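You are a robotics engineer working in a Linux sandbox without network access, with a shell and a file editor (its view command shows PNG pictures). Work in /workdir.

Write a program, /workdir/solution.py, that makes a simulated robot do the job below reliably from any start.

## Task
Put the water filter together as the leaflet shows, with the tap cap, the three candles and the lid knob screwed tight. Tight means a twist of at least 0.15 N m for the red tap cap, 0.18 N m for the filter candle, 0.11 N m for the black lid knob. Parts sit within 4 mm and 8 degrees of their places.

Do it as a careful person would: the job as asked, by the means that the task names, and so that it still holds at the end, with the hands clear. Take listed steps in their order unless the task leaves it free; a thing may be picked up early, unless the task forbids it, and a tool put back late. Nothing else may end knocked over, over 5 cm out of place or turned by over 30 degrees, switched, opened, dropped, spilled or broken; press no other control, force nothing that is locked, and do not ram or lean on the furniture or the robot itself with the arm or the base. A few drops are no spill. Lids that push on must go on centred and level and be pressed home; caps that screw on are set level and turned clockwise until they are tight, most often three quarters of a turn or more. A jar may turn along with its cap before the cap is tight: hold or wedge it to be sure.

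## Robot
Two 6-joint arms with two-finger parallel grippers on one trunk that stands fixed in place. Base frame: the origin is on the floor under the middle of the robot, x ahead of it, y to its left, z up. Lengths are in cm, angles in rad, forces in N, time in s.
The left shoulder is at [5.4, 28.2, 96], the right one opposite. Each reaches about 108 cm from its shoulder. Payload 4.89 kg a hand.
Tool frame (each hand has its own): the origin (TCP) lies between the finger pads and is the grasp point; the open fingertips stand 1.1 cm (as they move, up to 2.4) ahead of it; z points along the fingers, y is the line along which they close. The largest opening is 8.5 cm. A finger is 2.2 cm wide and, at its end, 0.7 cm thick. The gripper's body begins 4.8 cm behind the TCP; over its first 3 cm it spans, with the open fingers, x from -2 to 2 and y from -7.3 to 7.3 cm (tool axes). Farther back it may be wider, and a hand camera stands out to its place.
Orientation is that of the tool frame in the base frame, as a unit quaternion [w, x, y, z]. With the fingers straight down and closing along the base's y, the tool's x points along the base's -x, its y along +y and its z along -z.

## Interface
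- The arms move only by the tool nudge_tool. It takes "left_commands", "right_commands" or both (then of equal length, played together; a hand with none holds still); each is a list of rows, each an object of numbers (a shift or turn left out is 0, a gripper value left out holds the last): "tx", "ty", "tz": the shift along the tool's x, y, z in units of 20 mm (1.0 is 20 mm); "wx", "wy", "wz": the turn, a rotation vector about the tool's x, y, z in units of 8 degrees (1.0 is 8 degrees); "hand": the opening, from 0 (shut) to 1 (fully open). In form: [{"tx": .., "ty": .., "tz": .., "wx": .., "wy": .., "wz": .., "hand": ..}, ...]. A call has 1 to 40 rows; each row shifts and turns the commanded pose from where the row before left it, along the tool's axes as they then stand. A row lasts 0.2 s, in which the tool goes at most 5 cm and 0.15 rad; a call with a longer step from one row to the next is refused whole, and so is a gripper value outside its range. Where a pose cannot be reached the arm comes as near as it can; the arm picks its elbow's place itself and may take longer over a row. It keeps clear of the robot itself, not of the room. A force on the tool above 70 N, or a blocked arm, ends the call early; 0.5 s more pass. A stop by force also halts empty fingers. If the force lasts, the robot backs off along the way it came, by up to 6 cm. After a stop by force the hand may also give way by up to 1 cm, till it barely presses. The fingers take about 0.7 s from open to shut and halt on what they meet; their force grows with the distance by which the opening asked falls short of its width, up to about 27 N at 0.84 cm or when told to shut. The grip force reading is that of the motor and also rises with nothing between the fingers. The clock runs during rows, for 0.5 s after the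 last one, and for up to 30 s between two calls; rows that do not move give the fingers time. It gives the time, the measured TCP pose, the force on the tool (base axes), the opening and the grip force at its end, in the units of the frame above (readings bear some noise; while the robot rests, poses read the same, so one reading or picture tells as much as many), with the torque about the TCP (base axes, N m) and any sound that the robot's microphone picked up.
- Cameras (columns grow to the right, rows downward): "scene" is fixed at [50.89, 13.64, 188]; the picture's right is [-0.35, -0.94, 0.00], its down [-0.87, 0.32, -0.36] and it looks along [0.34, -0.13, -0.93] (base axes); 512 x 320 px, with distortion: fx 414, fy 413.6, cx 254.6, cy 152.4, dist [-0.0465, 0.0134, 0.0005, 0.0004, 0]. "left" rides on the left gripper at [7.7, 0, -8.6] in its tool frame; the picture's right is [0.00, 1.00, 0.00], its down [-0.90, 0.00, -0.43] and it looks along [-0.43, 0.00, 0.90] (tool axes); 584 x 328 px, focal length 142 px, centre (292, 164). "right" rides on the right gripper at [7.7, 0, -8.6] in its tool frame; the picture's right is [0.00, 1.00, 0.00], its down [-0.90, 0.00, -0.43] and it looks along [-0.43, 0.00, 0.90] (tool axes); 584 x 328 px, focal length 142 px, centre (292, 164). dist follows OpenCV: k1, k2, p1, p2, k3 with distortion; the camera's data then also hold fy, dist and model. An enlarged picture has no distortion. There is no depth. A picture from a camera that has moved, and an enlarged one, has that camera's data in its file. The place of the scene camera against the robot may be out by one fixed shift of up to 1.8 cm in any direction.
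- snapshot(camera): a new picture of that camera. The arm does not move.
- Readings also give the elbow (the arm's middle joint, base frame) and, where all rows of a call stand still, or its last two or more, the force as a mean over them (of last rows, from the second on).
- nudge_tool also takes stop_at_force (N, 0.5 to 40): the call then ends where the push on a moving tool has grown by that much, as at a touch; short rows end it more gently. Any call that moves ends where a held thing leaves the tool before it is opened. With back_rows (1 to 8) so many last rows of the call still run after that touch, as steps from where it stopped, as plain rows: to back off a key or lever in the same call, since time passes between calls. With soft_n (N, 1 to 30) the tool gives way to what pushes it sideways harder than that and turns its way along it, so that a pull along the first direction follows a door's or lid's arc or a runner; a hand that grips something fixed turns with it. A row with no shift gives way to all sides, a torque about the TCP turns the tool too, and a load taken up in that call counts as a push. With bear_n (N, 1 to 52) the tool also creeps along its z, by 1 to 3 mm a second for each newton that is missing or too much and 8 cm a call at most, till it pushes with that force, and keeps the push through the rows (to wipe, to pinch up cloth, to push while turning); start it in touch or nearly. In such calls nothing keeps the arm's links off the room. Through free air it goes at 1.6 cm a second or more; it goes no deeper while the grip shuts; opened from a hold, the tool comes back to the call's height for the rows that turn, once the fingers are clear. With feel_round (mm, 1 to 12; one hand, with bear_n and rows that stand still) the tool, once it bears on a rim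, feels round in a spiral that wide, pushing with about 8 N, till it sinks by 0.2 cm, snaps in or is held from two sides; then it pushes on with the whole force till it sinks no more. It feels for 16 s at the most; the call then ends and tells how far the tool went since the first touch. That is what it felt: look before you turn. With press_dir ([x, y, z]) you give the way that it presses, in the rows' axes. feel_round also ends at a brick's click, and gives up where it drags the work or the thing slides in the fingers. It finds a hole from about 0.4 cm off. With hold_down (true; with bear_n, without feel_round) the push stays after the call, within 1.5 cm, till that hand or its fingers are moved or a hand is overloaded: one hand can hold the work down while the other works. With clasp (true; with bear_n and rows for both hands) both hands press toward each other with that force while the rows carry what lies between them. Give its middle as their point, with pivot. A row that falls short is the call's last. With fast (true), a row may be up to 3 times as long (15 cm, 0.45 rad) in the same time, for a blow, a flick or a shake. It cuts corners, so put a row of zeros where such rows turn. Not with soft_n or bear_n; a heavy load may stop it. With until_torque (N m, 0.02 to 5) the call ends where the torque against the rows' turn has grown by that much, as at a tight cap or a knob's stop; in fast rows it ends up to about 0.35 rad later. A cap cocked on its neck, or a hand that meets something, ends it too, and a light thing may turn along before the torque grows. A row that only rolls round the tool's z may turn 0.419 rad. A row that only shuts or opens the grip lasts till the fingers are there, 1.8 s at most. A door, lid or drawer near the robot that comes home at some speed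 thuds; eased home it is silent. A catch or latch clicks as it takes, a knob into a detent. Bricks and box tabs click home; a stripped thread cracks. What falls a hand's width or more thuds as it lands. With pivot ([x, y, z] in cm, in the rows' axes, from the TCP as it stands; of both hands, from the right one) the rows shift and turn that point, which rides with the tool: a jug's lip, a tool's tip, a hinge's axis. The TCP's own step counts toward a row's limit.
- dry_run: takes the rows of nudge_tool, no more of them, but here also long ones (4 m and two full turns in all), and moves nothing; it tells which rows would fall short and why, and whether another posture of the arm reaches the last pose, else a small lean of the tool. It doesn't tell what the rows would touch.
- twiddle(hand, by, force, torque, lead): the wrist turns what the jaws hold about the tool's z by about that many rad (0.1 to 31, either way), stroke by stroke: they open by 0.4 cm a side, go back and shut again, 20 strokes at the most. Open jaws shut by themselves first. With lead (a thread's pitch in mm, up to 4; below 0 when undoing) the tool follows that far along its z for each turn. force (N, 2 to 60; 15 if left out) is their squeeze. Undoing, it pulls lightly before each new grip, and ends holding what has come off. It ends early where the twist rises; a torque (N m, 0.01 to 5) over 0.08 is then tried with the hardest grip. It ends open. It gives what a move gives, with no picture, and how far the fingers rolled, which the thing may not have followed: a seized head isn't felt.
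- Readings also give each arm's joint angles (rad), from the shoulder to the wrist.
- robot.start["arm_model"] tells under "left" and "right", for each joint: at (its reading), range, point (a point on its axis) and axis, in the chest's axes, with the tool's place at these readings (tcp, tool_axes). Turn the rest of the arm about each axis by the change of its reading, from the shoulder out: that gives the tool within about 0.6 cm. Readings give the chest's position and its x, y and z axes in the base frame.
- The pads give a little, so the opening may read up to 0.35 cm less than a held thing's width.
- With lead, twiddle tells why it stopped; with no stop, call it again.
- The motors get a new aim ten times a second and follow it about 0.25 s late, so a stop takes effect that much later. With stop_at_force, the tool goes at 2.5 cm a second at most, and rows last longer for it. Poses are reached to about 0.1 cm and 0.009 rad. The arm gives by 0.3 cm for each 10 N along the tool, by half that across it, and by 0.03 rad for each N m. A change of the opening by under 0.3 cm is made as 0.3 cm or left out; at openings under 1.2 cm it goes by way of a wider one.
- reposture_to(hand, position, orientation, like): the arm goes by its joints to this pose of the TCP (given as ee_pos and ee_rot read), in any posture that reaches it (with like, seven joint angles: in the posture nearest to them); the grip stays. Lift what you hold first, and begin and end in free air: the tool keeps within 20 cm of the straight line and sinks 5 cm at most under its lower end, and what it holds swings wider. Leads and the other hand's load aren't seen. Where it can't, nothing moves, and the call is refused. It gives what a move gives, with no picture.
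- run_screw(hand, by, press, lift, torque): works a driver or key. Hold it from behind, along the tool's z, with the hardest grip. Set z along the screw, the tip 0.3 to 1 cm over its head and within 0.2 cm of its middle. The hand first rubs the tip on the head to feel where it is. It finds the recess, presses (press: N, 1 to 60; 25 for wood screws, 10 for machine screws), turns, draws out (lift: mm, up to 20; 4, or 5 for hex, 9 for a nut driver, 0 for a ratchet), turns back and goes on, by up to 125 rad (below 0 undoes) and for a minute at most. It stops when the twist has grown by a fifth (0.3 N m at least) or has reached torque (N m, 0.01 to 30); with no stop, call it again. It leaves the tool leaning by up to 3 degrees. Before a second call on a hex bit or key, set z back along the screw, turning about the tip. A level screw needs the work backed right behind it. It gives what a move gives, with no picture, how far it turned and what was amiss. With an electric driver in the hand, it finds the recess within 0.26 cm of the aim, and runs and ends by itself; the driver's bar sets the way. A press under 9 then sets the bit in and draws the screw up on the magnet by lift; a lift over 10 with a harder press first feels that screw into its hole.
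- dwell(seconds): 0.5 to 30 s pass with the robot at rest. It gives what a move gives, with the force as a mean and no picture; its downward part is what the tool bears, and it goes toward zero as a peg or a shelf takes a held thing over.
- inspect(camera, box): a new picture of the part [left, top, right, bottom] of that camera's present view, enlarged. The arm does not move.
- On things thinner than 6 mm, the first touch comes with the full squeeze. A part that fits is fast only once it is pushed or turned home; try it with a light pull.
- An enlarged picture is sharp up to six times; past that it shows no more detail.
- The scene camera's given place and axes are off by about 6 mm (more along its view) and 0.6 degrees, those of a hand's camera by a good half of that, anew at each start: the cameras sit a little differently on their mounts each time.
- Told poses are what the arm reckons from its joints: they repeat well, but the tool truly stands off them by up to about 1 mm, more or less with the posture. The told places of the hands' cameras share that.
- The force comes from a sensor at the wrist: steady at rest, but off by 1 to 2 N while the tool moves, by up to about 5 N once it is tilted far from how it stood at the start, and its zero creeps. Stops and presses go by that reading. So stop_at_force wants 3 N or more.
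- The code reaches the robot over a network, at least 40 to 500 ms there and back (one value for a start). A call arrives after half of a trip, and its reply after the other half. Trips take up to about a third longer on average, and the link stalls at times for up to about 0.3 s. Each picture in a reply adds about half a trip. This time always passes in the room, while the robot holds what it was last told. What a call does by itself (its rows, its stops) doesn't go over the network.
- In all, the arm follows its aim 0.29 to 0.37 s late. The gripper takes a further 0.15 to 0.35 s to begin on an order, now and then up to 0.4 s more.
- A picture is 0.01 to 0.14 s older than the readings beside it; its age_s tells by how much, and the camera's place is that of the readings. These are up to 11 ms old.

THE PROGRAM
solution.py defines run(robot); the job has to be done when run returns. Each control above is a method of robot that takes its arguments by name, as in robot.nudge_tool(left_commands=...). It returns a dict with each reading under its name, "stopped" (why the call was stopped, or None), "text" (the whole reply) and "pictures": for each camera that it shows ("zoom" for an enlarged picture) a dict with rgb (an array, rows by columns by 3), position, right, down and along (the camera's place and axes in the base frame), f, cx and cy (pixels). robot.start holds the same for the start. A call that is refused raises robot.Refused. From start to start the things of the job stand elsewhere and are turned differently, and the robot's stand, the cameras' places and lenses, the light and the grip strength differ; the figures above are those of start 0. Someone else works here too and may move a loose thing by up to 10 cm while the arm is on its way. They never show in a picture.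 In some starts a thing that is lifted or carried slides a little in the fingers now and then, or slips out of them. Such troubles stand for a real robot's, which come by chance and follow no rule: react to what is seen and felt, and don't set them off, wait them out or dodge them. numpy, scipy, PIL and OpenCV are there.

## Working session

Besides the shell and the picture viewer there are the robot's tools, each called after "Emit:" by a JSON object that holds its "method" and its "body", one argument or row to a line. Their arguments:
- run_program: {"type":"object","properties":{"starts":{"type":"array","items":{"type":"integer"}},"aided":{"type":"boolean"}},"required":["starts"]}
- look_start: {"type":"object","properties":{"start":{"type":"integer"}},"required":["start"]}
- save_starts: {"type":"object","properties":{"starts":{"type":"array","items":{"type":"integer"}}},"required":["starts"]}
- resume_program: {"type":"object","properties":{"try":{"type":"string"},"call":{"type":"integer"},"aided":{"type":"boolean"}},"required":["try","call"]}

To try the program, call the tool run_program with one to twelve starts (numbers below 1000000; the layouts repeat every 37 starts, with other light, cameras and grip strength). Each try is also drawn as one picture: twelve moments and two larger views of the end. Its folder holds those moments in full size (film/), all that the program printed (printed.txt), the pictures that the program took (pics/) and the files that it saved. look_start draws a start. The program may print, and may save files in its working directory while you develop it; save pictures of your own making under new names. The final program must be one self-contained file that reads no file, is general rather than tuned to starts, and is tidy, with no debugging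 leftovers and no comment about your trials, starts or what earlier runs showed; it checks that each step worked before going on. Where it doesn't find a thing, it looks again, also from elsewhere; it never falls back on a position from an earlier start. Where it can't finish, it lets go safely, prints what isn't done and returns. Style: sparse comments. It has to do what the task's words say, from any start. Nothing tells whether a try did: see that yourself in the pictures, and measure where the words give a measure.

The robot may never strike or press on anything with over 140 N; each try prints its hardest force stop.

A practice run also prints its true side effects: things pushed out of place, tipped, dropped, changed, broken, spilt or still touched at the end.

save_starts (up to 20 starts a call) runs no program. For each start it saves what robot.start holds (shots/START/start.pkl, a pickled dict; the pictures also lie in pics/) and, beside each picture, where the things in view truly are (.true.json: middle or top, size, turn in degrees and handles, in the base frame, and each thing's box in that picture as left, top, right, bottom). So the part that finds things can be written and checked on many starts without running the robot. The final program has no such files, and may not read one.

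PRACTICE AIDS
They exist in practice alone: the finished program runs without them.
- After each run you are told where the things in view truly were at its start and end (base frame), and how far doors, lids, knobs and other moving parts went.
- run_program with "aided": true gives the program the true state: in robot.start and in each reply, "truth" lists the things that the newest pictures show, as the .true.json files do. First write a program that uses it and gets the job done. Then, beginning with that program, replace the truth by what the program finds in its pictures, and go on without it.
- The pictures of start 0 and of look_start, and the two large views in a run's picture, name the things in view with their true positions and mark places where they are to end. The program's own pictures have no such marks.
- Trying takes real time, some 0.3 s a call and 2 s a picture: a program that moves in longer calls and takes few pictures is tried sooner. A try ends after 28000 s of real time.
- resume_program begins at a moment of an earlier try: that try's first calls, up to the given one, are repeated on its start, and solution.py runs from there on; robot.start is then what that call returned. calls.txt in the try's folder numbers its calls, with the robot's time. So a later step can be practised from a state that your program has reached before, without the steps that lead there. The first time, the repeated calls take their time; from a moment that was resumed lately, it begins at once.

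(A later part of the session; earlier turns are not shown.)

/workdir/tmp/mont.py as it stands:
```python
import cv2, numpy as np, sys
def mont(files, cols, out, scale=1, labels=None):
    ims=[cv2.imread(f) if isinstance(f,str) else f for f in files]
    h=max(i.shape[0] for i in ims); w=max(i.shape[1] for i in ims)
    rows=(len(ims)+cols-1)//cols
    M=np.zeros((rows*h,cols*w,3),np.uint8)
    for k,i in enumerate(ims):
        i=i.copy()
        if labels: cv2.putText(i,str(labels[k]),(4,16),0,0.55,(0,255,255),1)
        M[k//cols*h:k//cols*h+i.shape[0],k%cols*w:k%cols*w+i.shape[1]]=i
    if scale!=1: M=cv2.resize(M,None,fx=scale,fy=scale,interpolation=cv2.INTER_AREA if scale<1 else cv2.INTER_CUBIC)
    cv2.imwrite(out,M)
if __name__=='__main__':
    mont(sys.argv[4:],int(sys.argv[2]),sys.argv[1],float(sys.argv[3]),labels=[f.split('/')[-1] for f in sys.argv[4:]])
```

Emit:
{"method": "run_program", "body": {
  "starts": [8,9,10,11,12,13,15,16,17,18,19,4]
}}

```text
start 8: the program crashed; ended at 357 s after 227 calls; force stops 0; side effects: wf candle0 is still touched; picture: runs/028_start8/film.png
truly, at the start (base frame, cm): steel lower tank middle [86.2, -3.3, 80.2], turned -88.0 degrees; orange valve pin middle [71.0, 0.1, 75.7], turned -70.0 degrees; mineral cartridge middle [68.1, -24.0, 77.4], turned -89.0 degrees; candle plate middle [100.0, 17.1, 75.6], turned -64.0 degrees; black washer middle [99.9, 33.8, 75.5], turned -90.0 degrees; black washer middle [93.4, 33.7, 75.5], turned -90.0 degrees; black washer middle [86.9, 33.7, 75.5], turned -90.0 degrees; yellow sealing ring middle [73.8, 38.3, 74.4], turned -94.0 degrees; clear upper tank middle [77.2, -42.4, 79.0], turned -84.0 degrees; blue sieve middle [93.6, -22.2, 74.9], turned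 -96.0 degrees; steel lid middle [78.2, 15.6, 76.1], turned -100.0 degrees; red tap cap middle [69.8, -16.2, 75.5], turned -118.0 degrees; filter candle middle [68.3, -4.7, 77.6], turned -102.0 degrees; filter candle middle [80.3, -17.7, 77.6], turned -85.0 degrees; filter candle middle [72.3, -30.3, 77.6], turned -94.0 degrees; black lid knob middle [90.7, -36.2, 75.2], turned -123.0 degrees
truly, at the end (base frame, cm): steel lower tank middle [86.1, -3.4, 80.2], turned -87.0 degrees; orange valve pin middle [76.7, -3.8, 80.3], turned -74.0 degrees; mineral cartridge middle [88.7, -3.2, 80.8], turned -77.0 degrees; candle plate middle [88.6, -3.4, 87.3], turned -88.0 degrees; black washer middle [86.5, 0.0, 87.2], turned -151.0 degrees; black washer middle [86.7, -6.9, 87.2], turned 176.0 degrees; black washer middle [92.6, -3.3, 87.2], turned -92.0 degrees; yellow sealing ring middle [73.8, 38.3, 74.4], turned -94.0 degrees; clear upper tank middle [77.2, -42.4, 79.0], turned -84.0 degrees; blue sieve middle [93.6, -22.2, 74.9], turned -96.0 degrees; steel lid middle [78.2, 15.6, 76.1], turned -100.0 degrees; red tap cap middle [76.7, -3.8, 81.7], turned 157.0 degrees; filter candle middle [92.6, -3.3, 91.8], turned -146.0 degrees; filter candle middle [80.3, -17.7, 77.6], turned -85.0 degrees; filter candle middle [72.3, -30.3, 77.6], turned -94.0 degrees; black lid knob middle [90.7, -36.2, 75.2], turned -123.0 degrees
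Traceback (most recent call last):
  File "solution.py", line 1278, in run
    t=time.time(); _run(Spy(robot)); print('real %.0f cpu %.0f'%(time.time()-t,time.process_time()))
                   ~~~~^^^^^^^^^^^^
  File "solution.py", line 1209, in run
    job.assemble()
    ~~~~~~~~~~~~^^
  File "solution.py", line 1195, in assemble
    self.fit_part(STEPS[self.done])
    ~~~~~~~~~~~~~^^^^^^^^^^^^^^^^^^
  File "solution.py", line 1140, in fit_part
    self.screw(arm, seat)
    ~~~~~~~~~~^^^^^^^^^^^
  File "solution.py", line 1092, in screw
    arm.follow([arm.commanded] + [pose(a) for a in back[1:]], width + .9)
    ~~~~~~~~~~^^^^^^^^^^^^^^^^^^^^^^^^^^^^^^^^^^^^^^^^^^^^^^^^^^^^^^^^^^^
  File "solution.py", line 572, in follow
    stopped = self.send(rows, **options)
  File "solution.py", line 553, in send
    self.reply = self.robot.nudge_tool(**{f'{self.side}_commands': rows}, **options)
                 ~~~~~~~~~~~~~~~~~~~~~^^^^^^^^^^^^^^^^^^^^^^^^^^^^^^^^^^^^^^^^^^^^^^
  File "solution.py", line 1225, in g
    r=f(**kw); s.n+=1; s.t=r.get('clock',s.t)
Refused: row 2 steps farther than a row can; nothing moved

start 9: the program ran to its end; ended at 792 s after 400 calls; force stops 0; side effects: none; picture: runs/028_start9/film.png
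truly, at the start (base frame, cm): steel lower tank middle [83.6, -3.1, 80.2], turned -86.0 degrees; orange valve pin middle [66.9, -9.8, 75.7], turned -65.0 degrees; mineral cartridge middle [68.6, -30.2, 77.4], turned -61.0 degrees; candle plate middle [91.9, 20.2, 75.6], turned -93.0 degrees; black washer middle [104.7, 35.1, 75.5], turned -90.0 degrees; black washer middle [98.2, 35.0, 75.5], turned -90.0 degrees; black washer middle [91.7, 35.0, 75.5], turned -90.0 degrees; yellow sealing ring middle [74.4, 40.2, 74.4], turned -93.0 degrees; clear upper tank middle [76.7, -44.3, 79.0], turned -84.0 degrees; blue sieve middle [97.0, -24.5, 74.9], turned -89.0 degrees; steel lid middle [69.6, 17.0, 76.1], turned -88.0 degrees; red tap cap middle [75.1, -16.4, 75.5], turned -52.0 degrees; filter candle middle [81.9, -16.6, 77.6], turned -70.0 degrees; filter candle middle [76.1, -24.1, 77.6], turned -82.0 degrees; filter candle middle [83.4, -29.6, 77.6], turned -92.0 degrees; black lid knob middle [91.2, -38.1, 75.2], turned -104.0 degrees
truly, at the end (base frame, cm): steel lower tank middle [83.6, -3.1, 80.2], turned -86.0 degrees; orange valve pin middle [74.2, -3.9, 80.3], turned -59.0 degrees; mineral cartridge middle [86.1, -3.0, 80.8], turned -42.0 degrees; candle plate middle [85.9, -3.0, 87.3], turned -86.0 degrees; black washer middle [83.7, 0.3, 87.2], turned -150.0 degrees; black washer middle [84.2, -6.5, 87.2], turned 166.0 degrees; black washer middle [90.0, -2.7, 87.2], turned -91.0 degrees; yellow sealing ring middle [85.9, -3.0, 87.4], turned 176.0 degrees; clear upper tank middle [85.8, -3.0, 92.9], turned -4.0 degrees; blue sieve middle [85.9, -2.9, 97.4], turned -74.0 degrees; steel lid middle [86.0, -2.9, 99.7], turned -109.0 degrees; red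 tap cap middle [74.2, -3.8, 81.7], turned -165.0 degrees; filter candle middle [84.2, -6.6, 91.8], turned 128.0 degrees; filter candle middle [89.9, -2.7, 91.8], turned 162.0 degrees; filter candle middle [83.7, 0.3, 91.8], turned 110.0 degrees; black lid knob middle [86.0, -2.9, 102.1], turned 150.0 degrees
The filter is put together.
real 943 cpu 38

start 10: the program ran to its end; ended at 645 s after 393 calls; force stops 0; side effects: none; picture: runs/028_start10/film.png
truly, at the start (base frame, cm): steel lower tank middle [81.4, -2.0, 80.2], turned -93.0 degrees; orange valve pin middle [62.9, -9.2, 75.7], turned -91.0 degrees; mineral cartridge middle [65.6, -22.1, 77.4], turned -62.0 degrees; candle plate middle [92.4, 18.1, 75.6], turned -109.0 degrees; black washer middle [97.9, 36.3, 75.5], turned -77.0 degrees; black washer middle [91.6, 34.8, 75.5], turned -77.0 degrees; black washer middle [85.2, 33.3, 75.5], turned -77.0 degrees; yellow sealing ring middle [71.7, 40.9, 74.4], turned -89.0 degrees; clear upper tank middle [71.3, -45.4, 79.0], turned -106.0 degrees; blue sieve middle [95.3, -24.2, 74.9], turned -91.0 degrees; steel lid middle [69.7, 17.0, 76.1], turned -99.0 degrees; red tap cap middle [65.4, -3.9, 75.5], turned -67.0 degrees; filter candle middle [75.8, -15.8, 77.6], turned -109.0 degrees; filter candle middle [79.2, -23.7, 77.6], turned -114.0 degrees; filter candle middle [72.6, -21.8, 77.6], turned -91.0 degrees; black lid knob middle [87.2, -39.7, 75.2], turned -86.0 degrees
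truly, at the end (base frame, cm): steel lower tank middle [81.4, -2.0, 80.2], turned -92.0 degrees; orange valve pin middle [71.9, -1.7, 80.3], turned -83.0 degrees; mineral cartridge middle [83.9, -2.1, 80.8], turned -50.0 degrees; candle plate middle [83.8, -2.1, 87.3], turned -93.0 degrees; black washer middle [81.6, -5.5, 87.2], turned -43.0 degrees; black washer middle [82.0, 1.4, 87.2], turned -149.0 degrees; black washer middle [87.7, -2.3, 87.2], turned -91.0 degrees; yellow sealing ring middle [83.8, -2.1, 87.4], turned 169.0 degrees; clear upper tank middle [83.8, -2.3, 92.9], turned -92.0 degrees; blue sieve middle [83.7, -2.3, 97.4], turned -76.0 degrees; steel lid middle [83.8, -2.4, 99.7], turned -121.0 degrees; red tap cap middle [72.0, -1.6, 81.7], turned 133.0 degrees; filter candle middle [82.0, 1.4, 91.8], turned 82.0 degrees; filter candle middle [81.6, -5.5, 91.8], turned 150.0 degrees; filter candle middle [87.8, -2.3, 91.8], turned 152.0 degrees; black lid knob middle [83.8, -2.4, 102.1], turned 172.0 degrees
The filter is put together.
real 801 cpu 39

start 11: the program ran to its end; ended at 652 s after 406 calls; force stops 0; side effects: none; picture: runs/028_start11/film.png
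truly, at the start (base frame, cm): steel lower tank middle [85.0, -2.4, 80.2], turned -87.0 degrees; orange valve pin middle [71.8, -7.0, 75.7], turned -82.0 degrees; mineral cartridge middle [66.3, -23.5, 77.4], turned -73.0 degrees; candle plate middle [95.6, 17.6, 75.6], turned -88.0 degrees; black washer middle [101.2, 35.5, 75.5], turned -72.0 degrees; black washer middle [95.0, 33.5, 75.5], turned -72.0 degrees; black washer middle [88.8, 31.5, 75.5], turned -72.0 degrees; yellow sealing ring middle [71.9, 40.5, 74.4], turned -114.0 degrees; clear upper tank middle [76.2, -47.8, 79.0], turned -105.0 degrees; blue sieve middle [93.4, -23.7, 74.9], turned -95.0 degrees; steel lid middle [73.6, 16.6, 76.1], turned -89.0 degrees; red tap cap middle [63.5, -10.9, 75.5], turned -86.0 degrees; filter candle middle [74.7, -16.2, 77.6], turned -109.0 degrees; filter candle middle [75.3, -22.8, 77.6], turned -101.0 degrees; filter candle middle [75.7, -29.8, 77.6], turned -100.0 degrees; black lid knob middle [94.9, -39.8, 75.2], turned -110.0 degrees
truly, at the end (base frame, cm): steel lower tank middle [84.9, -2.5, 80.2], turned -86.0 degrees; orange valve pin middle [75.5, -3.0, 80.3], turned -83.0 degrees; mineral cartridge middle [87.4, -2.2, 80.8], turned -61.0 degrees; candle plate middle [87.3, -2.2, 87.3], turned -88.0 degrees; black washer middle [85.2, 1.1, 87.2], turned -151.0 degrees; black washer middle [85.5, -5.8, 87.2], turned 164.0 degrees; black washer middle [91.3, -2.1, 87.2], turned -92.0 degrees; yellow sealing ring middle [87.3, -2.2, 87.4], turned 145.0 degrees; clear upper tank middle [87.3, -2.1, 92.9], turned -1.0 degrees; blue sieve middle [87.3, -2.2, 97.4], turned -81.0 degrees; steel lid middle [87.4, -2.2, 99.7], turned -99.0 degrees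; red tap cap middle [75.5, -3.1, 81.7], turned 125.0 degrees; filter candle middle [91.3, -2.1, 91.8], turned 169.0 degrees; filter candle middle [85.5, -5.8, 91.8], turned 141.0 degrees; filter candle middle [85.2, 1.2, 91.8], turned 131.0 degrees; black lid knob middle [87.4, -2.2, 102.1], turned 144.0 degrees
The filter is put together.
real 830 cpu 39

start 12: the program ran to its end; ended at 806 s after 439 calls; force stops 0; side effects: none; picture: runs/028_start12/film.png
truly, at the start (base frame, cm): steel lower tank middle [83.2, -3.1, 80.2], turned -96.0 degrees; orange valve pin middle [66.3, 1.3, 75.7], turned -83.0 degrees; mineral cartridge middle [71.1, -27.5, 77.4], turned -106.0 degrees; candle plate middle [93.4, 19.0, 75.6], turned -82.0 degrees; black washer middle [100.0, 34.3, 75.5], turned -105.0 degrees; black washer middle [93.7, 36.0, 75.5], turned -105.0 degrees; black washer middle [87.4, 37.7, 75.5], turned -105.0 degrees; yellow sealing ring middle [73.6, 39.7, 74.4], turned -92.0 degrees; clear upper tank middle [69.8, -42.3, 79.0], turned -104.0 degrees; blue sieve middle [95.8, -23.6, 74.9], turned -98.0 degrees; steel lid middle [70.6, 15.8, 76.1], turned -90.0 degrees; red tap cap middle [68.7, -16.4, 75.5], turned -96.0 degrees; filter candle middle [77.3, -16.7, 77.6], turned -100.0 degrees; filter candle middle [78.0, -23.3, 77.6], turned -86.0 degrees; filter candle middle [82.5, -31.1, 77.6], turned -83.0 degrees; black lid knob middle [83.2, -40.7, 75.2], turned -104.0 degrees
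truly, at the end (base frame, cm): steel lower tank middle [83.0, -3.1, 80.2], turned -96.0 degrees; orange valve pin middle [73.7, -2.2, 80.3], turned -72.0 degrees; mineral cartridge middle [85.6, -3.3, 80.8], turned -49.0 degrees; candle plate middle [85.5, -3.4, 87.3], turned -97.0 degrees; black washer middle [83.0, -6.7, 87.2], turned -54.0 degrees; black washer middle [84.0, 0.3, 87.2], turned -160.0 degrees; black washer middle [89.5, -3.9, 87.2], turned -101.0 degrees; yellow sealing ring middle [85.4, -3.4, 87.4], turned 168.0 degrees; clear upper tank middle [85.4, -3.5, 92.9], turned -24.0 degrees; blue sieve middle [85.3, -3.4, 97.4], turned -85.0 degrees; steel lid middle [85.3, -3.5, 99.7], turned -110.0 degrees; red tap cap middle [73.7, -2.1, 81.7], turned 113.0 degrees; filter candle middle [89.4, -3.9, 91.8], turned 98.0 degrees; filter candle middle [83.9, 0.3, 91.8], turned 120.0 degrees; filter candle middle [83.1, -6.6, 91.8], turned 176.0 degrees; black lid knob middle [85.3, -3.5, 102.1], turned 152.0 degrees
washer: the washer does not go into its seat
The filter is put together.
real 967 cpu 42

start 13: the program ran to its end; ended at 676 s after 392 calls; force stops 0; side effects: none; picture: runs/028_start13/film.png
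truly, at the start (base frame, cm): steel lower tank middle [82.2, -1.7, 80.2], turned -89.0 degrees; orange valve pin middle [63.1, -11.3, 75.7], turned -109.0 degrees; mineral cartridge middle [65.9, -28.6, 77.4], turned -95.0 degrees; candle plate middle [95.7, 17.7, 75.6], turned -94.0 degrees; black washer middle [104.1, 36.0, 75.5], turned -83.0 degrees; black washer middle [97.7, 35.2, 75.5], turned -83.0 degrees; black washer middle [91.2, 34.5, 75.5], turned -83.0 degrees; yellow sealing ring middle [70.9, 36.5, 74.4], turned -78.0 degrees; clear upper tank middle [76.3, -42.1, 79.0], turned -85.0 degrees; blue sieve middle [94.5, -24.0, 74.9], turned -87.0 degrees; steel lid middle [73.1, 17.1, 76.1], turned -86.0 degrees; red tap cap middle [72.0, -14.2, 75.5], turned -75.0 degrees; filter candle middle [77.5, -16.5, 77.6], turned -79.0 degrees; filter candle middle [73.9, -23.1, 77.6], turned -73.0 degrees; filter candle middle [82.2, -30.4, 77.6], turned -83.0 degrees; black lid knob middle [91.0, -40.0, 75.2], turned -96.0 degrees
truly, at the end (base frame, cm): steel lower tank middle [82.1, -1.7, 80.2], turned -89.0 degrees; orange valve pin middle [72.7, -1.9, 80.3], turned -106.0 degrees; mineral cartridge middle [84.7, -1.6, 80.8], turned -77.0 degrees; candle plate middle [84.6, -1.5, 87.3], turned -89.0 degrees; black washer middle [82.6, -5.0, 87.2], turned 158.0 degrees; black washer middle [82.5, 1.9, 87.2], turned -148.0 degrees; black washer middle [88.6, -1.5, 87.2], turned -89.0 degrees; yellow sealing ring middle [84.5, -1.6, 87.4], turned -176.0 degrees; clear upper tank middle [84.6, -1.6, 92.9], turned -5.0 degrees; blue sieve middle [84.6, -1.6, 97.4], turned -72.0 degrees; steel lid middle [84.5, -1.5, 99.7], turned -97.0 degrees;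 red tap cap middle [72.7, -1.9, 81.7], turned 157.0 degrees; filter candle middle [82.6, -5.0, 91.8], turned 159.0 degrees; filter candle middle [88.6, -1.5, 91.8], turned 172.0 degrees; filter candle middle [82.5, 1.9, 91.8], turned 91.0 degrees; black lid knob middle [84.5, -1.5, 102.1], turned 161.0 degrees
The filter is put together.
real 840 cpu 39

start 15: the program ran to its end; ended at 691 s after 402 calls; force stops 0; side effects: none; picture: runs/028_start15/film.png
truly, at the start (base frame, cm): steel lower tank middle [83.0, -2.6, 80.2], turned -87.0 degrees; orange valve pin middle [69.8, -3.3, 75.7], turned -99.0 degrees; mineral cartridge middle [65.9, -22.5, 77.4], turned -54.0 degrees; candle plate middle [95.2, 18.0, 75.6], turned -82.0 degrees; black washer middle [100.6, 38.9, 75.5], turned -71.0 degrees; black washer middle [94.5, 36.7, 75.5], turned -71.0 degrees; black washer middle [88.3, 34.5, 75.5], turned -71.0 degrees; yellow sealing ring middle [71.6, 36.9, 74.4], turned -104.0 degrees; clear upper tank middle [77.5, -46.0, 79.0], turned -103.0 degrees; blue sieve middle [94.0, -23.6, 74.9], turned -86.0 degrees; steel lid middle [76.1, 17.5, 76.1], turned -86.0 degrees; red tap cap middle [81.0, -27.9, 75.5], turned -109.0 degrees; filter candle middle [74.1, -17.3, 77.6], turned -108.0 degrees; filter candle middle [81.8, -21.3, 77.6], turned -67.0 degrees; filter candle middle [75.2, -27.4, 77.6], turned -103.0 degrees; black lid knob middle [93.9, -40.4, 75.2], turned -78.0 degrees
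truly, at the end (base frame, cm): steel lower tank middle [82.9, -2.7, 80.2], turned -86.0 degrees; orange valve pin middle [73.5, -3.3, 80.3], turned -87.0 degrees; mineral cartridge middle [85.5, -2.5, 80.8], turned -42.0 degrees; candle plate middle [85.3, -2.5, 87.3], turned -88.0 degrees; black washer middle [83.2, 0.9, 87.2], turned -150.0 degrees; black washer middle [83.5, -6.0, 87.2], turned 166.0 degrees; black washer middle [89.3, -2.3, 87.2], turned -90.0 degrees; yellow sealing ring middle [85.3, -2.5, 87.4], turned 156.0 degrees; clear upper tank middle [85.3, -2.4, 92.9], turned -21.0 degrees; blue sieve middle [85.2, -2.4, 97.4], turned -71.0 degrees; steel lid middle [85.1, -2.5, 99.7], turned -98.0 degrees; red tap cap middle [73.6, -3.3, 81.7], turned 2.0 degrees; filter candle middle [89.3, -2.3, 91.8], turned 131.0 degrees; filter candle middle [83.2, 0.9, 91.8], turned 129.0 degrees; filter candle middle [83.5, -6.0, 91.8], turned 153.0 degrees; black lid knob middle [85.1, -2.5, 102.1], turned 177.0 degrees
The filter is put together.
real 873 cpu 39

start 16: the program ran to its end; ended at 368 s after 219 calls; force stops 0; side effects: none; picture: runs/028_start16/film.png
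truly, at the start (base frame, cm): steel lower tank middle [83.2, -2.9, 80.2], turned -86.0 degrees; orange valve pin middle [67.9, -1.6, 75.7], turned -71.0 degrees; mineral cartridge middle [73.5, -25.4, 77.4], turned -115.0 degrees; candle plate middle [100.8, 15.8, 75.6], turned -91.0 degrees; black washer middle [103.9, 29.3, 75.5], turned -118.0 degrees; black washer middle [98.1, 32.3, 75.5], turned -118.0 degrees; black washer middle [92.4, 35.3, 75.5], turned -118.0 degrees; yellow sealing ring middle [71.5, 36.4, 74.4], turned -89.0 degrees; clear upper tank middle [78.5, -41.9, 79.0], turned -87.0 degrees; blue sieve middle [93.3, -22.8, 74.9], turned -89.0 degrees; steel lid middle [74.9, 17.0, 76.1], turned -97.0 degrees; red tap cap middle [67.9, -18.3, 75.5], turned -113.0 degrees; filter candle middle [82.0, -16.8, 77.6], turned -86.0 degrees; filter candle middle [75.6, -17.9, 77.6], turned -102.0 degrees; filter candle middle [80.9, -26.8, 77.6], turned -100.0 degrees; black lid knob middle [92.4, -40.0, 75.2], turned -103.0 degrees
truly, at the end (base frame, cm): steel lower tank middle [82.7, -3.2, 80.2], turned -85.0 degrees; orange valve pin middle [73.3, -4.1, 80.3], turned -74.0 degrees; mineral cartridge middle [85.3, -2.9, 80.8], turned -100.0 degrees; candle plate middle [85.3, -3.0, 87.3], turned -89.0 degrees; black washer middle [104.0, 29.3, 75.5], turned -118.0 degrees; black washer middle [98.3, 32.3, 75.5], turned -118.0 degrees; black washer middle [91.7, 35.8, 75.5], turned -133.0 degrees; yellow sealing ring middle [71.5, 36.4, 74.4], turned -89.0 degrees; clear upper tank middle [78.5, -41.9, 79.0], turned -87.0 degrees; blue sieve middle [93.3, -22.8, 74.9], turned -89.0 degrees; steel lid middle [74.9, 17.0, 76.1], turned -97.0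 degrees; red tap cap middle [73.3, -4.0, 81.7], turned 107.0 degrees; filter candle middle [82.0, -16.8, 77.6], turned -86.0 degrees; filter candle middle [75.6, -17.9, 77.6], turned -102.0 degrees; filter candle middle [80.9, -26.8, 77.6], turned -100.0 degrees; black lid knob middle [92.4, -40.0, 75.2], turned -103.0 degrees
   [72 nudge_tool] the right tool went since the first touch: [-0.42, -0.37, -0.28] | stopped in row 5 (right hand): it sank and bears again, or is held from two sides; the commanded pose is now the measured one
washer: the washer has slid in the fingers
washer: the washer has slid in the fingers
washer: the washer has slid in the fingers
Stopped: the washer has slid in the fingers. Not done: washer, washer, washer, candle, candle, candle, ring, upper tank, sieve, lid, knob.
real 467 cpu 28

start 17: the program ran to its end; ended at 702 s after 393 calls; force stops 0; side effects: none; picture: runs/028_start17/film.png
truly, at the start (base frame, cm): steel lower tank middle [81.1, -1.7, 80.2], turned -88.0 degrees; orange valve pin middle [64.5, -8.6, 75.7], turned -59.0 degrees; mineral cartridge middle [68.9, -22.5, 77.4], turned -124.0 degrees; candle plate middle [92.0, 18.2, 75.6], turned -86.0 degrees; black washer middle [102.4, 39.0, 75.5], turned -65.0 degrees; black washer middle [96.5, 36.3, 75.5], turned -65.0 degrees; black washer middle [90.6, 33.6, 75.5], turned -65.0 degrees; yellow sealing ring middle [71.7, 40.8, 74.4], turned -74.0 degrees; clear upper tank middle [75.6, -45.7, 79.0], turned -65.0 degrees; blue sieve middle [93.0, -22.2, 74.9], turned -101.0 degrees; steel lid middle [69.4, 17.4, 76.1], turned -87.0 degrees; red tap cap middle [65.2, -15.5, 75.5], turned -126.0 degrees; filter candle middle [79.5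, -15.3, 77.6], turned -110.0 degrees; filter candle middle [77.0, -22.7, 77.6], turned -69.0 degrees; filter candle middle [75.0, -30.5, 77.6], turned -104.0 degrees; black lid knob middle [100.5, -37.6, 75.2], turned -59.0 degrees
truly, at the end (base frame, cm): steel lower tank middle [81.0, -1.8, 80.2], turned -87.0 degrees; orange valve pin middle [71.6, -2.2, 80.3], turned -53.0 degrees; mineral cartridge middle [83.6, -1.6, 80.8], turned -111.0 degrees; candle plate middle [83.4, -1.7, 87.3], turned -88.0 degrees; black washer middle [81.3, 1.7, 87.2], turned -151.0 degrees; black washer middle [81.5, -5.1, 87.2], turned 155.0 degrees; black washer middle [87.4, -1.6, 87.2], turned -91.0 degrees; yellow sealing ring middle [83.3, -1.7, 87.4], turned -175.0 degrees; clear upper tank middle [83.4, -1.7, 92.9], turned -52.0 degrees; blue sieve middle [83.5, -1.7, 97.4], turned -87.0 degrees; steel lid middle [83.4, -1.7, 99.7], turned -108.0 degrees; red tap cap middle [71.6, -2.2, 81.7], turned 104.0 degrees; filter candle middle [81.3, 1.7, 91.8], turned 42.0 degrees; filter candle middle [81.5, -5.2, 91.8], turned -176.0 degrees; filter candle middle [87.4, -1.5, 91.8], turned 177.0 degrees; black lid knob middle [83.4, -1.7, 102.1], turned -164.0 degrees
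The filter is put together.
real 853 cpu 38

start 18: the program ran to its end; ended at 188 s after 101 calls; force stops 0; side effects: none; picture: runs/028_start18/film.png
truly, at the start (base frame, cm): steel lower tank middle [81.3, -2.9, 80.2], turned -87.0 degrees; orange valve pin middle [69.2, -18.7, 75.7], turned -112.0 degrees; mineral cartridge middle [72.2, -24.6, 77.4], turned -65.0 degrees; candle plate middle [96.3, 18.3, 75.6], turned -96.0 degrees; black washer middle [101.9, 34.1, 75.5], turned -94.0 degrees; black washer middle [95.5, 34.5, 75.5], turned -94.0 degrees; black washer middle [89.0, 35.0, 75.5], turned -94.0 degrees; yellow sealing ring middle [72.8, 36.6, 74.4], turned -102.0 degrees; clear upper tank middle [73.7, -45.1, 79.0], turned -105.0 degrees; blue sieve middle [94.6, -22.5, 74.9], turned -89.0 degrees; steel lid middle [69.1, 16.8, 76.1], turned -95.0 degrees; red tap cap middle [64.6, -14.2, 75.5], turned -101.0 degrees; filter candle middle [76.4, -15.0, 77.6], turned -80.0 degrees; filter candle middle [82.2, -18.6, 77.6], turned -109.0 degrees; filter candle middle [78.8, -26.7, 77.6], turned -101.0 degrees; black lid knob middle [98.7, -37.4, 75.2], turned -76.0 degrees
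truly, at the end (base frame, cm): steel lower tank middle [80.3, -3.0, 80.2], turned -85.0 degrees; orange valve pin middle [70.9, -3.7, 80.3], turned -69.0 degrees; mineral cartridge middle [72.2, -24.6, 77.4], turned -65.0 degrees; candle plate middle [96.3, 18.3, 75.6], turned -96.0 degrees; black washer middle [101.9, 34.1, 75.5], turned -94.0 degrees; black washer middle [95.5, 34.5, 75.5], turned -94.0 degrees; black washer middle [89.0, 35.0, 75.5], turned -94.0 degrees; yellow sealing ring middle [72.8, 36.6, 74.4], turned -102.0 degrees; clear upper tank middle [73.7, -45.1, 79.0], turned -105.0 degrees; blue sieve middle [94.6, -22.5, 74.9], turned -89.0 degrees; steel lid middle [69.1, 16.8, 76.1], turned -95.0 degrees; red tap cap middle [70.9, -3.7, 81.7], turned 120.0 degrees; filter candle middle [76.4, -15.0, 77.6], turned -80.0 degrees; filter candle middle [82.2, -18.6, 77.6], turned -109.0 degrees; filter candle middle [78.8, -26.7, 77.6], turned -101.0 degrees; black lid knob middle [98.7, -37.4, 75.2], turned -76.0 degrees
   [75 nudge_tool] the right tool went since the first touch: [-0.91, -0.45, -0.06]
cap: the cap does not sit in its place
cap: the tap is not where it was
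cap: the tap is not where it was
Stopped: the tap is not where it was. Not done: cap, cartridge, plate, washer, washer, washer, candle, candle, candle, ring, upper tank, sieve, lid, knob.
real 251 cpu 21

start 19: the program ran to its end; ended at 740 s after 400 calls; force stops 0; side effects: none; picture: runs/028_start19/film.png
truly, at the start (base frame, cm): steel lower tank middle [85.7, -3.4, 80.2], turned -93.0 degrees; orange valve pin middle [70.3, -13.1, 75.7], turned -90.0 degrees; mineral cartridge middle [68.6, -26.0, 77.4], turned -108.0 degrees; candle plate middle [95.0, 17.9, 75.6], turned -115.0 degrees; black washer middle [106.9, 34.9, 75.5], turned -85.0 degrees; black washer middle [100.4, 34.3, 75.5], turned -85.0 degrees; black washer middle [94.0, 33.7, 75.5], turned -85.0 degrees; yellow sealing ring middle [70.5, 40.3, 74.4], turned -105.0 degrees; clear upper tank middle [70.2, -44.2, 79.0], turned -105.0 degrees; blue sieve middle [95.6, -21.7, 74.9], turned -94.0 degrees; steel lid middle [71.8, 15.9, 76.1], turned -79.0 degrees; red tap cap middle [71.3, -8.5, 75.5], turned -85.0 degrees; filter candle middle [79.4, -15.8, 77.6], turned -94.0 degrees; filter candle middle [77.1, -22.9, 77.6], turned -79.0 degrees; filter candle middle [83.6, -28.0, 77.6], turned -89.0 degrees; black lid knob middle [83.7, -36.1, 75.2], turned -70.0 degrees
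truly, at the end (base frame, cm): steel lower tank middle [85.6, -3.4, 80.2], turned -92.0 degrees; orange valve pin middle [76.2, -3.0, 80.3], turned -114.0 degrees; mineral cartridge middle [88.1, -3.4, 80.8], turned -93.0 degrees; candle plate middle [88.0, -3.5, 87.3], turned -96.0 degrees; black washer middle [85.7, -6.7, 87.2], turned 174.0 degrees; black washer middle [86.5, 0.1, 87.2], turned -151.0 degrees; black washer middle [92.0, -3.9, 87.2], turned -92.0 degrees; yellow sealing ring middle [87.9, -3.5, 87.4], turned 145.0 degrees; clear upper tank middle [88.0, -3.6, 92.9], turned -24.0 degrees; blue sieve middle [88.0, -3.5, 97.4], turned -86.0 degrees; steel lid middle [88.0, -3.5, 99.7], turned -99.0 degrees; red tap cap middle [76.2, -3.0, 81.7], turned 114.0 degrees; filter candle middle [86.4, 0.2, 91.8], turned 127.0 degrees; filter candle middle [92.0, -3.9, 91.8], turned 163.0 degrees; filter candle middle [85.7, -6.7, 91.8], turned -174.0 degrees; black lid knob middle [88.0, -3.5, 102.1], turned -178.0 degrees
The filter is put together.
real 886 cpu 38

start 4: the program ran to its end; ended at 118 s after 52 calls; force stops 0; side effects: none; picture: runs/028_start4/film.png
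truly, at the start (base frame, cm): steel lower tank middle [83.3, -3.4, 80.2], turned -94.0 degrees; orange valve pin middle [67.2, -1.9, 75.7], turned -61.0 degrees; mineral cartridge middle [74.0, -26.0, 77.4], turned -97.0 degrees; candle plate middle [93.4, 17.9, 75.6], turned -109.0 degrees; black washer middle [96.7, 39.3, 75.5], turned -66.0 degrees; black washer middle [90.8, 36.6, 75.5], turned -66.0 degrees; black washer middle [84.8, 33.9, 75.5], turned -66.0 degrees; yellow sealing ring middle [70.3, 36.8, 74.4], turned -89.0 degrees; clear upper tank middle [75.9, -42.0, 79.0], turned -85.0 degrees; blue sieve middle [95.1, -23.0, 74.9], turned -86.0 degrees; steel lid middle [69.7, 15.8, 76.1], turned -92.0 degrees; red tap cap middle [64.4, -17.7, 75.5], turned -115.0 degrees; filter candle middle [82.8, -17.3, 77.6], turned -80.0 degrees; filter candle middle [75.3, -16.8, 77.6], turned -86.0 degrees; filter candle middle [81.0, -24.9, 77.6], turned -118.0 degrees; black lid knob middle [95.4, -40.0, 75.2], turned -123.0 degrees
truly, at the end (base frame, cm): steel lower tank middle [87.8, -0.7, 80.2], turned -94.0 degrees; orange valve pin middle [67.2, -1.9, 75.7], turned -61.0 degrees; mineral cartridge middle [74.0, -26.0, 77.4], turned -97.0 degrees; candle plate middle [93.4, 17.9, 75.6], turned -109.0 degrees; black washer middle [96.7, 39.3, 75.5], turned -66.0 degrees; black washer middle [90.8, 36.6, 75.5], turned -66.0 degrees; black washer middle [84.8, 33.9, 75.5], turned -66.0 degrees; yellow sealing ring middle [70.3, 36.8, 74.4], turned -89.0 degrees; clear upper tank middle [75.9, -42.0, 79.0], turned -85.0 degrees; blue sieve middle [95.1, -23.0, 74.9], turned -86.0 degrees; steel lid middle [69.7, 15.8, 76.1], turned -92.0 degrees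; red tap cap middle [64.4, -17.7, 75.5], turned -115.0 degrees; filter candle middle [82.8, -17.3, 77.6], turned -80.0 degrees; filter candle middle [75.3, -16.8, 77.6], turned -86.0 degrees; filter candle middle [81.0, -24.9, 77.6], turned -118.0 degrees; black lid knob middle [95.4, -40.0, 75.2], turned -123.0 degrees
pin: the tap is not where it was
pin: the tap is not where it was
pin: the tap is not where it was
Stopped: the tap is not where it was. Not done: pin, cap, cartridge, plate, washer, washer, washer, candle, candle, candle, ring, upper tank, sieve, lid, knob.
real 138 cpu 18
```

```bash
cd /workdir; grep -v around runs/028_start8/log.txt | tail -8; echo; sed -n '/plan washer/,$p' runs/028_start12/log.txt | grep -v around | sed -n '20,56p' | cut -c1-150; echo;  sed -n '/plan cap/,/state 02/p;/plan washer/,$p' runs/028_start16/log.txt | grep -v around| cut -c1-150; echo; sed -n '/plan cap/,$p' runs/028_start18/log.txt | grep -v around| cut -c1-150; echo; tail -22 runs/028_start4/log.txt | head -12
```

```text
212 measure candle [68.29 -4.69 74.  ] lean 0.0 0.79 1.00 [0.09 0.06 0.  ]
215 measure candle [68.32 -4.67 74.  ] lean 0.0 0.74 1.00 [0.03 0.02 0.  ]
216 width 3.56 24.0
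218 load candle [68.29 -4.67 75.47] lean 0.2 0.68 0.86 [ 0.    0.01 -0.01]
220 load candle [92.58 -3.09 91.94] lean 0.3 0.75 0.86 [-0.02  0.   -0.01]
222 measure stud [92.59 -3.08 87.  ] lean 0.0 0.81 0.90 [-0.03  0.    0.  ]
224 over [0.   0.   1.72]
225 down 4 [ 0.01 -0.01  0.76]

178 found washer [87.35 37.54 75.3 ] 0.64
180 measure plate [85.62 -3.42 85.7 ] lean 0.0 0.81 1.00 [ 0.1  -0.05  0.  ]
181 measure stud [89.62 -3.92 87.  ] lean 0.0 0.74 1.00 [-0.08 -0.    0.  ]
181 plan washer 2.54 [-15. -11.  40.] 0
183 measure washer [87.25 37.72 75.3 ] lean 0.0 0.85 1.00 [-0.09  0.18 -0.  ]
186 measure washer [87.26 37.71 75.3 ] lean 0.0 0.87 1.00 [ 0.01 -0.01 -0.  ]
187 width 2.84 10.0
189 load washer [87.34 37.68 76.78] lean 0.0 0.85 0.80 [-0.06  0.02  0.07]
191 load washer [89.6  -3.93 91.04] lean 0.1 0.79 0.80 [-0.05  0.    0.07]
193 measure stud [89.59 -3.9  87.  ] lean 0.0 0.65 1.00 [-0.03  0.02  0.  ]
195 over [0.04 0.04 2.32]
196 down 4 [ 0.04 -0.01  0.73]
199 measure washer [89.66 -3.88 86.95] lean 0.1 0.68 0.65 [ 0.03  0.03 -0.05]
199 seated washer True [ 0.07  0.01 -0.05] 0.09
== state 05_199 call 199 t 357
201 measure plate [85.63 -3.41 85.7 ] lean 0.0 0.78 1.00 [0.01 0.01 0.  ]
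202 measure stud [84.05  0.27 87.  ] lean 0.0 0.73 1.00 [-0.  0.  0.]
202 plan washer 1.64 [-15. -69.   5.] 0
205 measure washer [93.7  35.94 75.3 ] lean 0.0 0.83 1.00 [-0.01  0.21  0.  ]
208 measure washer [93.68 35.93 75.3 ] lean 0.0 0.73 1.00 [-0.02 -0.01 -0.  ]
209 width 2.81 11.3
211 load washer [93.66 35.96 76.75] lean 0.1 0.75 0.83 [-0.02  0.03  0.02]
213 load washer [84.13  0.27 91.17] lean 0.3 0.81 0.83 [-0.02  0.    0.03]
215 measure stud [84.06  0.27 87.  ] lean 0.0 0.40 0.61 [0.01 0.   0.  ]
217 over [-0.   -0.09  2.3 ]
218 down 4 [0.01 0.01 0.65]
221 measure washer [84.08  0.26 86.96] lean 0.3 0.83 0.91 [ 0.01 -0.01 -0.04]
221 seated washer True [ 0.02 -0.01 -0.04] 0.26
== state 06_221 call 221 t 391
223 measure plate [85.6  -3.41 85.7 ] lean 0.0 0.80 1.00 [-0.02  0.01  0.  ]
224 measure stud [83.21 -6.61 87.  ] lean 0.0 0.83 1.00 [ 0.02 -0.01  0.  ]
224 plan washer 3.81 [-15.  36.  20.] 0
226 measure washer [99.98 34.23 75.3 ] lean 0.0 0.83 1.00 [ 0.01  0.21 -0.  ]
229 measure washer [99.96 34.24 75.3 ] lean 0.0 0.74 1.00 [-0.02  0.   -0.  ]
230 width 2.81 11.3
232 load washer [100.02  34.25  76.72] lean 0.3 0.77 0.82 [-0.04  0.03  0.04]
234 load washer [83.34 -6.59 90.96] lean 0.1 0.77 0.81 [-0.03  0.    0.04]

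53 plan cap 2.42 [ 9. 50. 25.] 0
56 measure cap [ 67.9  -18.31  74.  ] lean 0.0 0.88 1.00 [ 0.3  -0.05 -0.  ]
60 measure cap [ 67.97 -18.28  74.  ] lean 0.0 0.75 1.00 [ 0.07  0.03 -0.  ]
61 width 3.09 30.9
63 load cap [ 67.99 -18.34  75.41] lean 0.5 0.67 0.67 [-0.02 -0.05  0.04]
65 load cap [73.8  -3.58 84.  ] lean 0.1 0.72 0.68 [-0.02 -0.01  0.04]
67 measure tap [73.78 -3.64 78.1 ] lean 0.0 0.61 0.82 [-0.   -0.05 -0.  ]
69 over [0.03 0.03 2.72]
70 down 4 [0.03 0.08 1.12]
71 down 9 [0.01 0.07 1.07]
>>    [72 nudge_tool] the right tool went since the first touch: [-0.42, -0.37, -0.28] | stopped in row 5 (right hand): it sank and bears again, or is
73 down 0 [-0.36 -0.32  0.73]
76 stroke 1 89.55 [-8.8 -3.1  5.9] False 139.30
79 measure cap [73.39 -4.16 80.19] lean 1.1 0.69 0.95 [0.06 0.03 0.03]
79 seated cap True [-0.39 -0.51  0.03] 1.14
== state 02_079 call 79 t 143
142 plan washer 2.42 [-27.  -0.  40.] 0
145 measure washer [92.36 35.4  75.3 ] lean 0.0 0.77 1.00 [-0.1  -0.31 -0.  ]
148 measure washer [92.26 35.47 75.3 ] lean 0.0 0.80 1.00 [-0.1   0.06 -0.  ]
149 width 2.86 14.2
151 load washer [92.3  35.49 76.78] lean 1.7 0.65 0.79 [-0.03 -0.01 -0.03]
153 load washer [89.39 -2.83 90.89] lean 1.8 0.80 0.79 [-0.05  0.01  0.17]
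155 measure stud [89.23 -2.95 87.  ] lean 0.0 0.58 1.00 [-0.05 -0.1   0.  ]
157 over [-0.05  0.08  2.33]
158 down 4 [ 0.06 -0.01  1.77]
160 load washer [87.85 -2.91 92.82] lean 0.1 0.34 0.97 [ 1.04  0.   -1.  ]
>> washer: the washer has slid in the fingers
== state 04_164 call 164 t 274
167 found washer [92.12 36.   75.3 ] 0.57
169 measure plate [85.2  -2.92 85.7 ] lean 0.0 0.78 1.00 [-0.06 -0.   -0.  ]
170 measure stud [89.21 -2.85 87.  ] lean 0.0 0.75 1.00 [0.05 0.1  0.  ]
170 plan washer 2.42 [-27.  -0.  40.] 0
172 measure washer [92.02 35.68 75.3 ] lean 0.0 0.78 1.00 [-0.1  -0.31 -0.  ]
175 measure washer [91.93 35.77 75.3 ] lean 0.0 0.76 1.00 [-0.09  0.09 -0.  ]
176 width 2.79 13.0
178 load washer [92.13 35.68 76.72] lean 0.2 0.71 0.80 [-0.08  0.03  0.12]
180 load washer [89.39 -2.83 90.85] lean 0.5 0.80 0.79 [-0.06  0.01  0.09]
182 measure stud [89.23 -2.93 87.  ] lean 0.0 0.65 1.00 [ 0.02 -0.08  0.  ]
184 over [-0.    0.    2.28]
185 down 4 [ 0.01 -0.01  1.88]
187 load washer [89.02 -2.96 92.83] lean 1.8 0.36 0.80 [ 0.18 -0.   -0.14]
>> washer: the washer has slid in the fingers
== state 04_191 call 191 t 318
194 found washer [91.96 36.11 75.3 ] 0.58
196 measure plate [85.26 -2.93 85.7 ] lean 0.0 0.78 1.00 [ 0.06 -0.01  0.  ]
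197 measure stud [89.29 -2.87 87.  ] lean 0.0 0.74 1.00 [-0.    0.07  0.  ]
197 plan washer 2.42 [-27.  -0.  40.] 0
199 measure washer [91.85 35.79 75.3 ] lean 0.0 0.80 1.00 [-0.11 -0.31 -0.  ]
202 measure washer [91.77 35.84 75.3 ] lean 0.0 0.77 1.00 [-0.08  0.05 -0.  ]
203 width 2.75 12.7
205 load washer [91.86 35.8  76.68] lean 0.6 0.71 0.79 [-0.06  0.    0.05]
207 load washer [89.22 -2.79 90.82] lean 0.8 0.82 0.79 [0.   0.01 0.01]
209 measure stud [89.3  -2.92 87.  ] lean 0.0 0.63 1.00 [ 0.01 -0.05  0.  ]
211 over [-0.03 -0.07  2.35]
212 down 4 [ 0.02 -0.06  1.87]
214 load washer [89.13 -2.97 92.75] lean 3.2 0.33 0.80 [ 0.2   0.   -0.06]
>> washer: the washer has slid in the fingers
>> Stopped: the washer has slid in the fingers. Not done: washer, washer, washer, candle, candle, candle, ring, upper tank, sieve, lid, knob.
>> real 467 cpu 28

55 plan cap 2.42 [13. 50. 25.] 0
58 measure cap [ 64.64 -14.27  74.  ] lean 0.0 0.89 1.00 [ 0.04 -0.05 -0.  ]
62 measure cap [ 64.66 -14.26  74.  ] lean 0.0 0.75 1.00 [0.03 0.01 0.  ]
63 width 3.04 38.2
65 load cap [ 64.66 -14.29  75.46] lean 0.2 0.68 0.64 [0.   0.02 0.  ]
68 load cap [71.79 -3.32 84.01] lean 0.3 0.75 0.64 [0. 0. 0.]
70 measure tap [71.71 -3.43 78.1 ] lean 0.0 0.61 0.85 [-0.08 -0.1  -0.  ]
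72 over [ 0.02 -0.    2.78]
73 down 4 [0.02 0.05 1.17]
74 down 9 [-0.06  0.05  1.14]
>>    [75 nudge_tool] the right tool went since the first touch: [-0.91, -0.45, -0.06]
76 down 0 [-0.81 -0.38  0.75]
79 stroke 1 89.47 [-0.4  1.2  6.4] False 150.90
82 measure cap [70.94 -3.79 80.17] lean 0.8 0.76 0.96 [ 0.12 -0.12  0.01]
82 seated cap True [-0.77 -0.36  0.01] 0.77
>> cap: the cap does not sit in its place
== state 01_083 call 83 t 157
86 found cap [72.08 -0.69 74.  ] 0.70
88 measure tap [72.3  -3.89 78.1 ] lean 0.0 0.17 0.67 [ 0.59 -0.46 -0.  ]
90 measure tap [70.76 -3.78 78.1 ] lean 0.0 0.16 0.85 [-0.95 -0.35 -0.  ]
92 measure tap [71.64 -3.42 78.1 ] lean 0.0 0.12 0.83 [-0.07  0.01  0.  ]
>> cap: the tap is not where it was
== state 01_093 call 93 t 173
95 measure tap [72.31 -3.91 78.1 ] lean 0.0 0.19 0.67 [ 0.6  -0.48 -0.  ]
97 measure tap [71.78 -3.47 78.1 ] lean 0.0 0.13 0.86 [ 0.07 -0.04  0.  ]
99 measure tap [71.72 -3.42 78.1 ] lean 0.0 0.12 0.87 [0.01 0.01 0.  ]
>> cap: the tap is not where it was
>> Stopped: the tap is not where it was. Not done: cap, cartridge, plate, washer, washer, washer, candle, candle, candle, ring, upper tank, sieve, lid
>> real 251 cpu 21

28 again ring [70.24 36.94 74.  ]
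28 again lid [69.65 15.88 74.  ]
28 again washer [84.74 34.03 75.3 ]
28 again washer [90.66 36.73 75.3 ]
28 again washer [96.59 39.44 75.3 ]
== state 00_030 call 30 t 74
32 measure tap [73.83 -2.61 78.1 ] lean 0.0 0.00 1.00 [-0.04 -0.01  0.  ]
34 measure tap [73.1  -1.38 78.1 ] lean 0.0 0.08 1.00 [-0.77  1.21  0.  ]
36 measure tap [73.91 -2.6  78.1 ] lean 0.0 0.00 1.00 [ 0.03 -0.   -0.  ]
>> pin: the tap is not where it was
== state 00_037 call 37 t 87
39 measure tap [72.61 -2.16 78.1 ] lean 0.0 0.04 1.00 [-1.27  0.43  0.  ]
```

```bash
cd /workdir && sed -n '/plan washer/,$p' runs/028_start12/log.txt | grep -v around | sed -n '1,19p' | cut -c1-150; ls runs/028_start12/v1[56]*load*; python3 tmp/mont.py tmp/m.png 3 .75 runs/028_start16/v{153,160,187,214}*.jpg runs/028_start12/v1[56]*load_washer.jpg
```

```text
140 plan washer 2.54 [-15. -11.  40.] 0
143 measure washer [87.37 37.66 75.3 ] lean 0.0 0.83 1.00 [-0.08  0.18 -0.  ]
146 measure washer [87.29 37.68 75.3 ] lean 0.0 0.86 1.00 [-0.08  0.02 -0.  ]
147 width 2.81 11.2
149 load washer [87.4  37.62 76.73] lean 0.2 0.85 0.80 [-0.1   0.02  0.14]
151 load washer [89.77 -3.98 90.92] lean 0.2 0.77 0.79 [-0.08  0.    0.12]
153 measure stud [89.54 -3.85 87.  ] lean 0.0 0.65 1.00 [0.04 0.01 0.  ]
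155 over [-0.03 -0.03  2.35]
156 down 4 [-0.    0.01  1.78]
158 load washer [89.64 -3.85 92.74] lean 6.5 0.83 0.81 [-0.07 -0.    0.07]
160 measure stud [89.56 -3.86 87.  ] lean 0.0 0.58 1.00 [ 0.02 -0.01  0.  ]
162 over [0.08 0.04 2.34]
163 down 4 [ 0.   -0.02  1.75]
165 load washer [89.66 -3.83 92.7 ] lean 0.2 0.89 0.81 [-0.05  0.    0.08]
167 measure stud [89.59 -3.87 87.  ] lean 0.0 0.64 1.00 [ 0.04 -0.01  0.  ]
169 over [-0.03 -0.    2.29]
170 down 4 [-0.   -0.01  1.75]
>> washer: the washer does not go into its seat
== state 04_175 call 175 t 317
runs/028_start12/v151_load_washer.jpg
runs/028_start12/v158_load_washer.jpg
runs/028_start12/v165_load_washer.jpg
```

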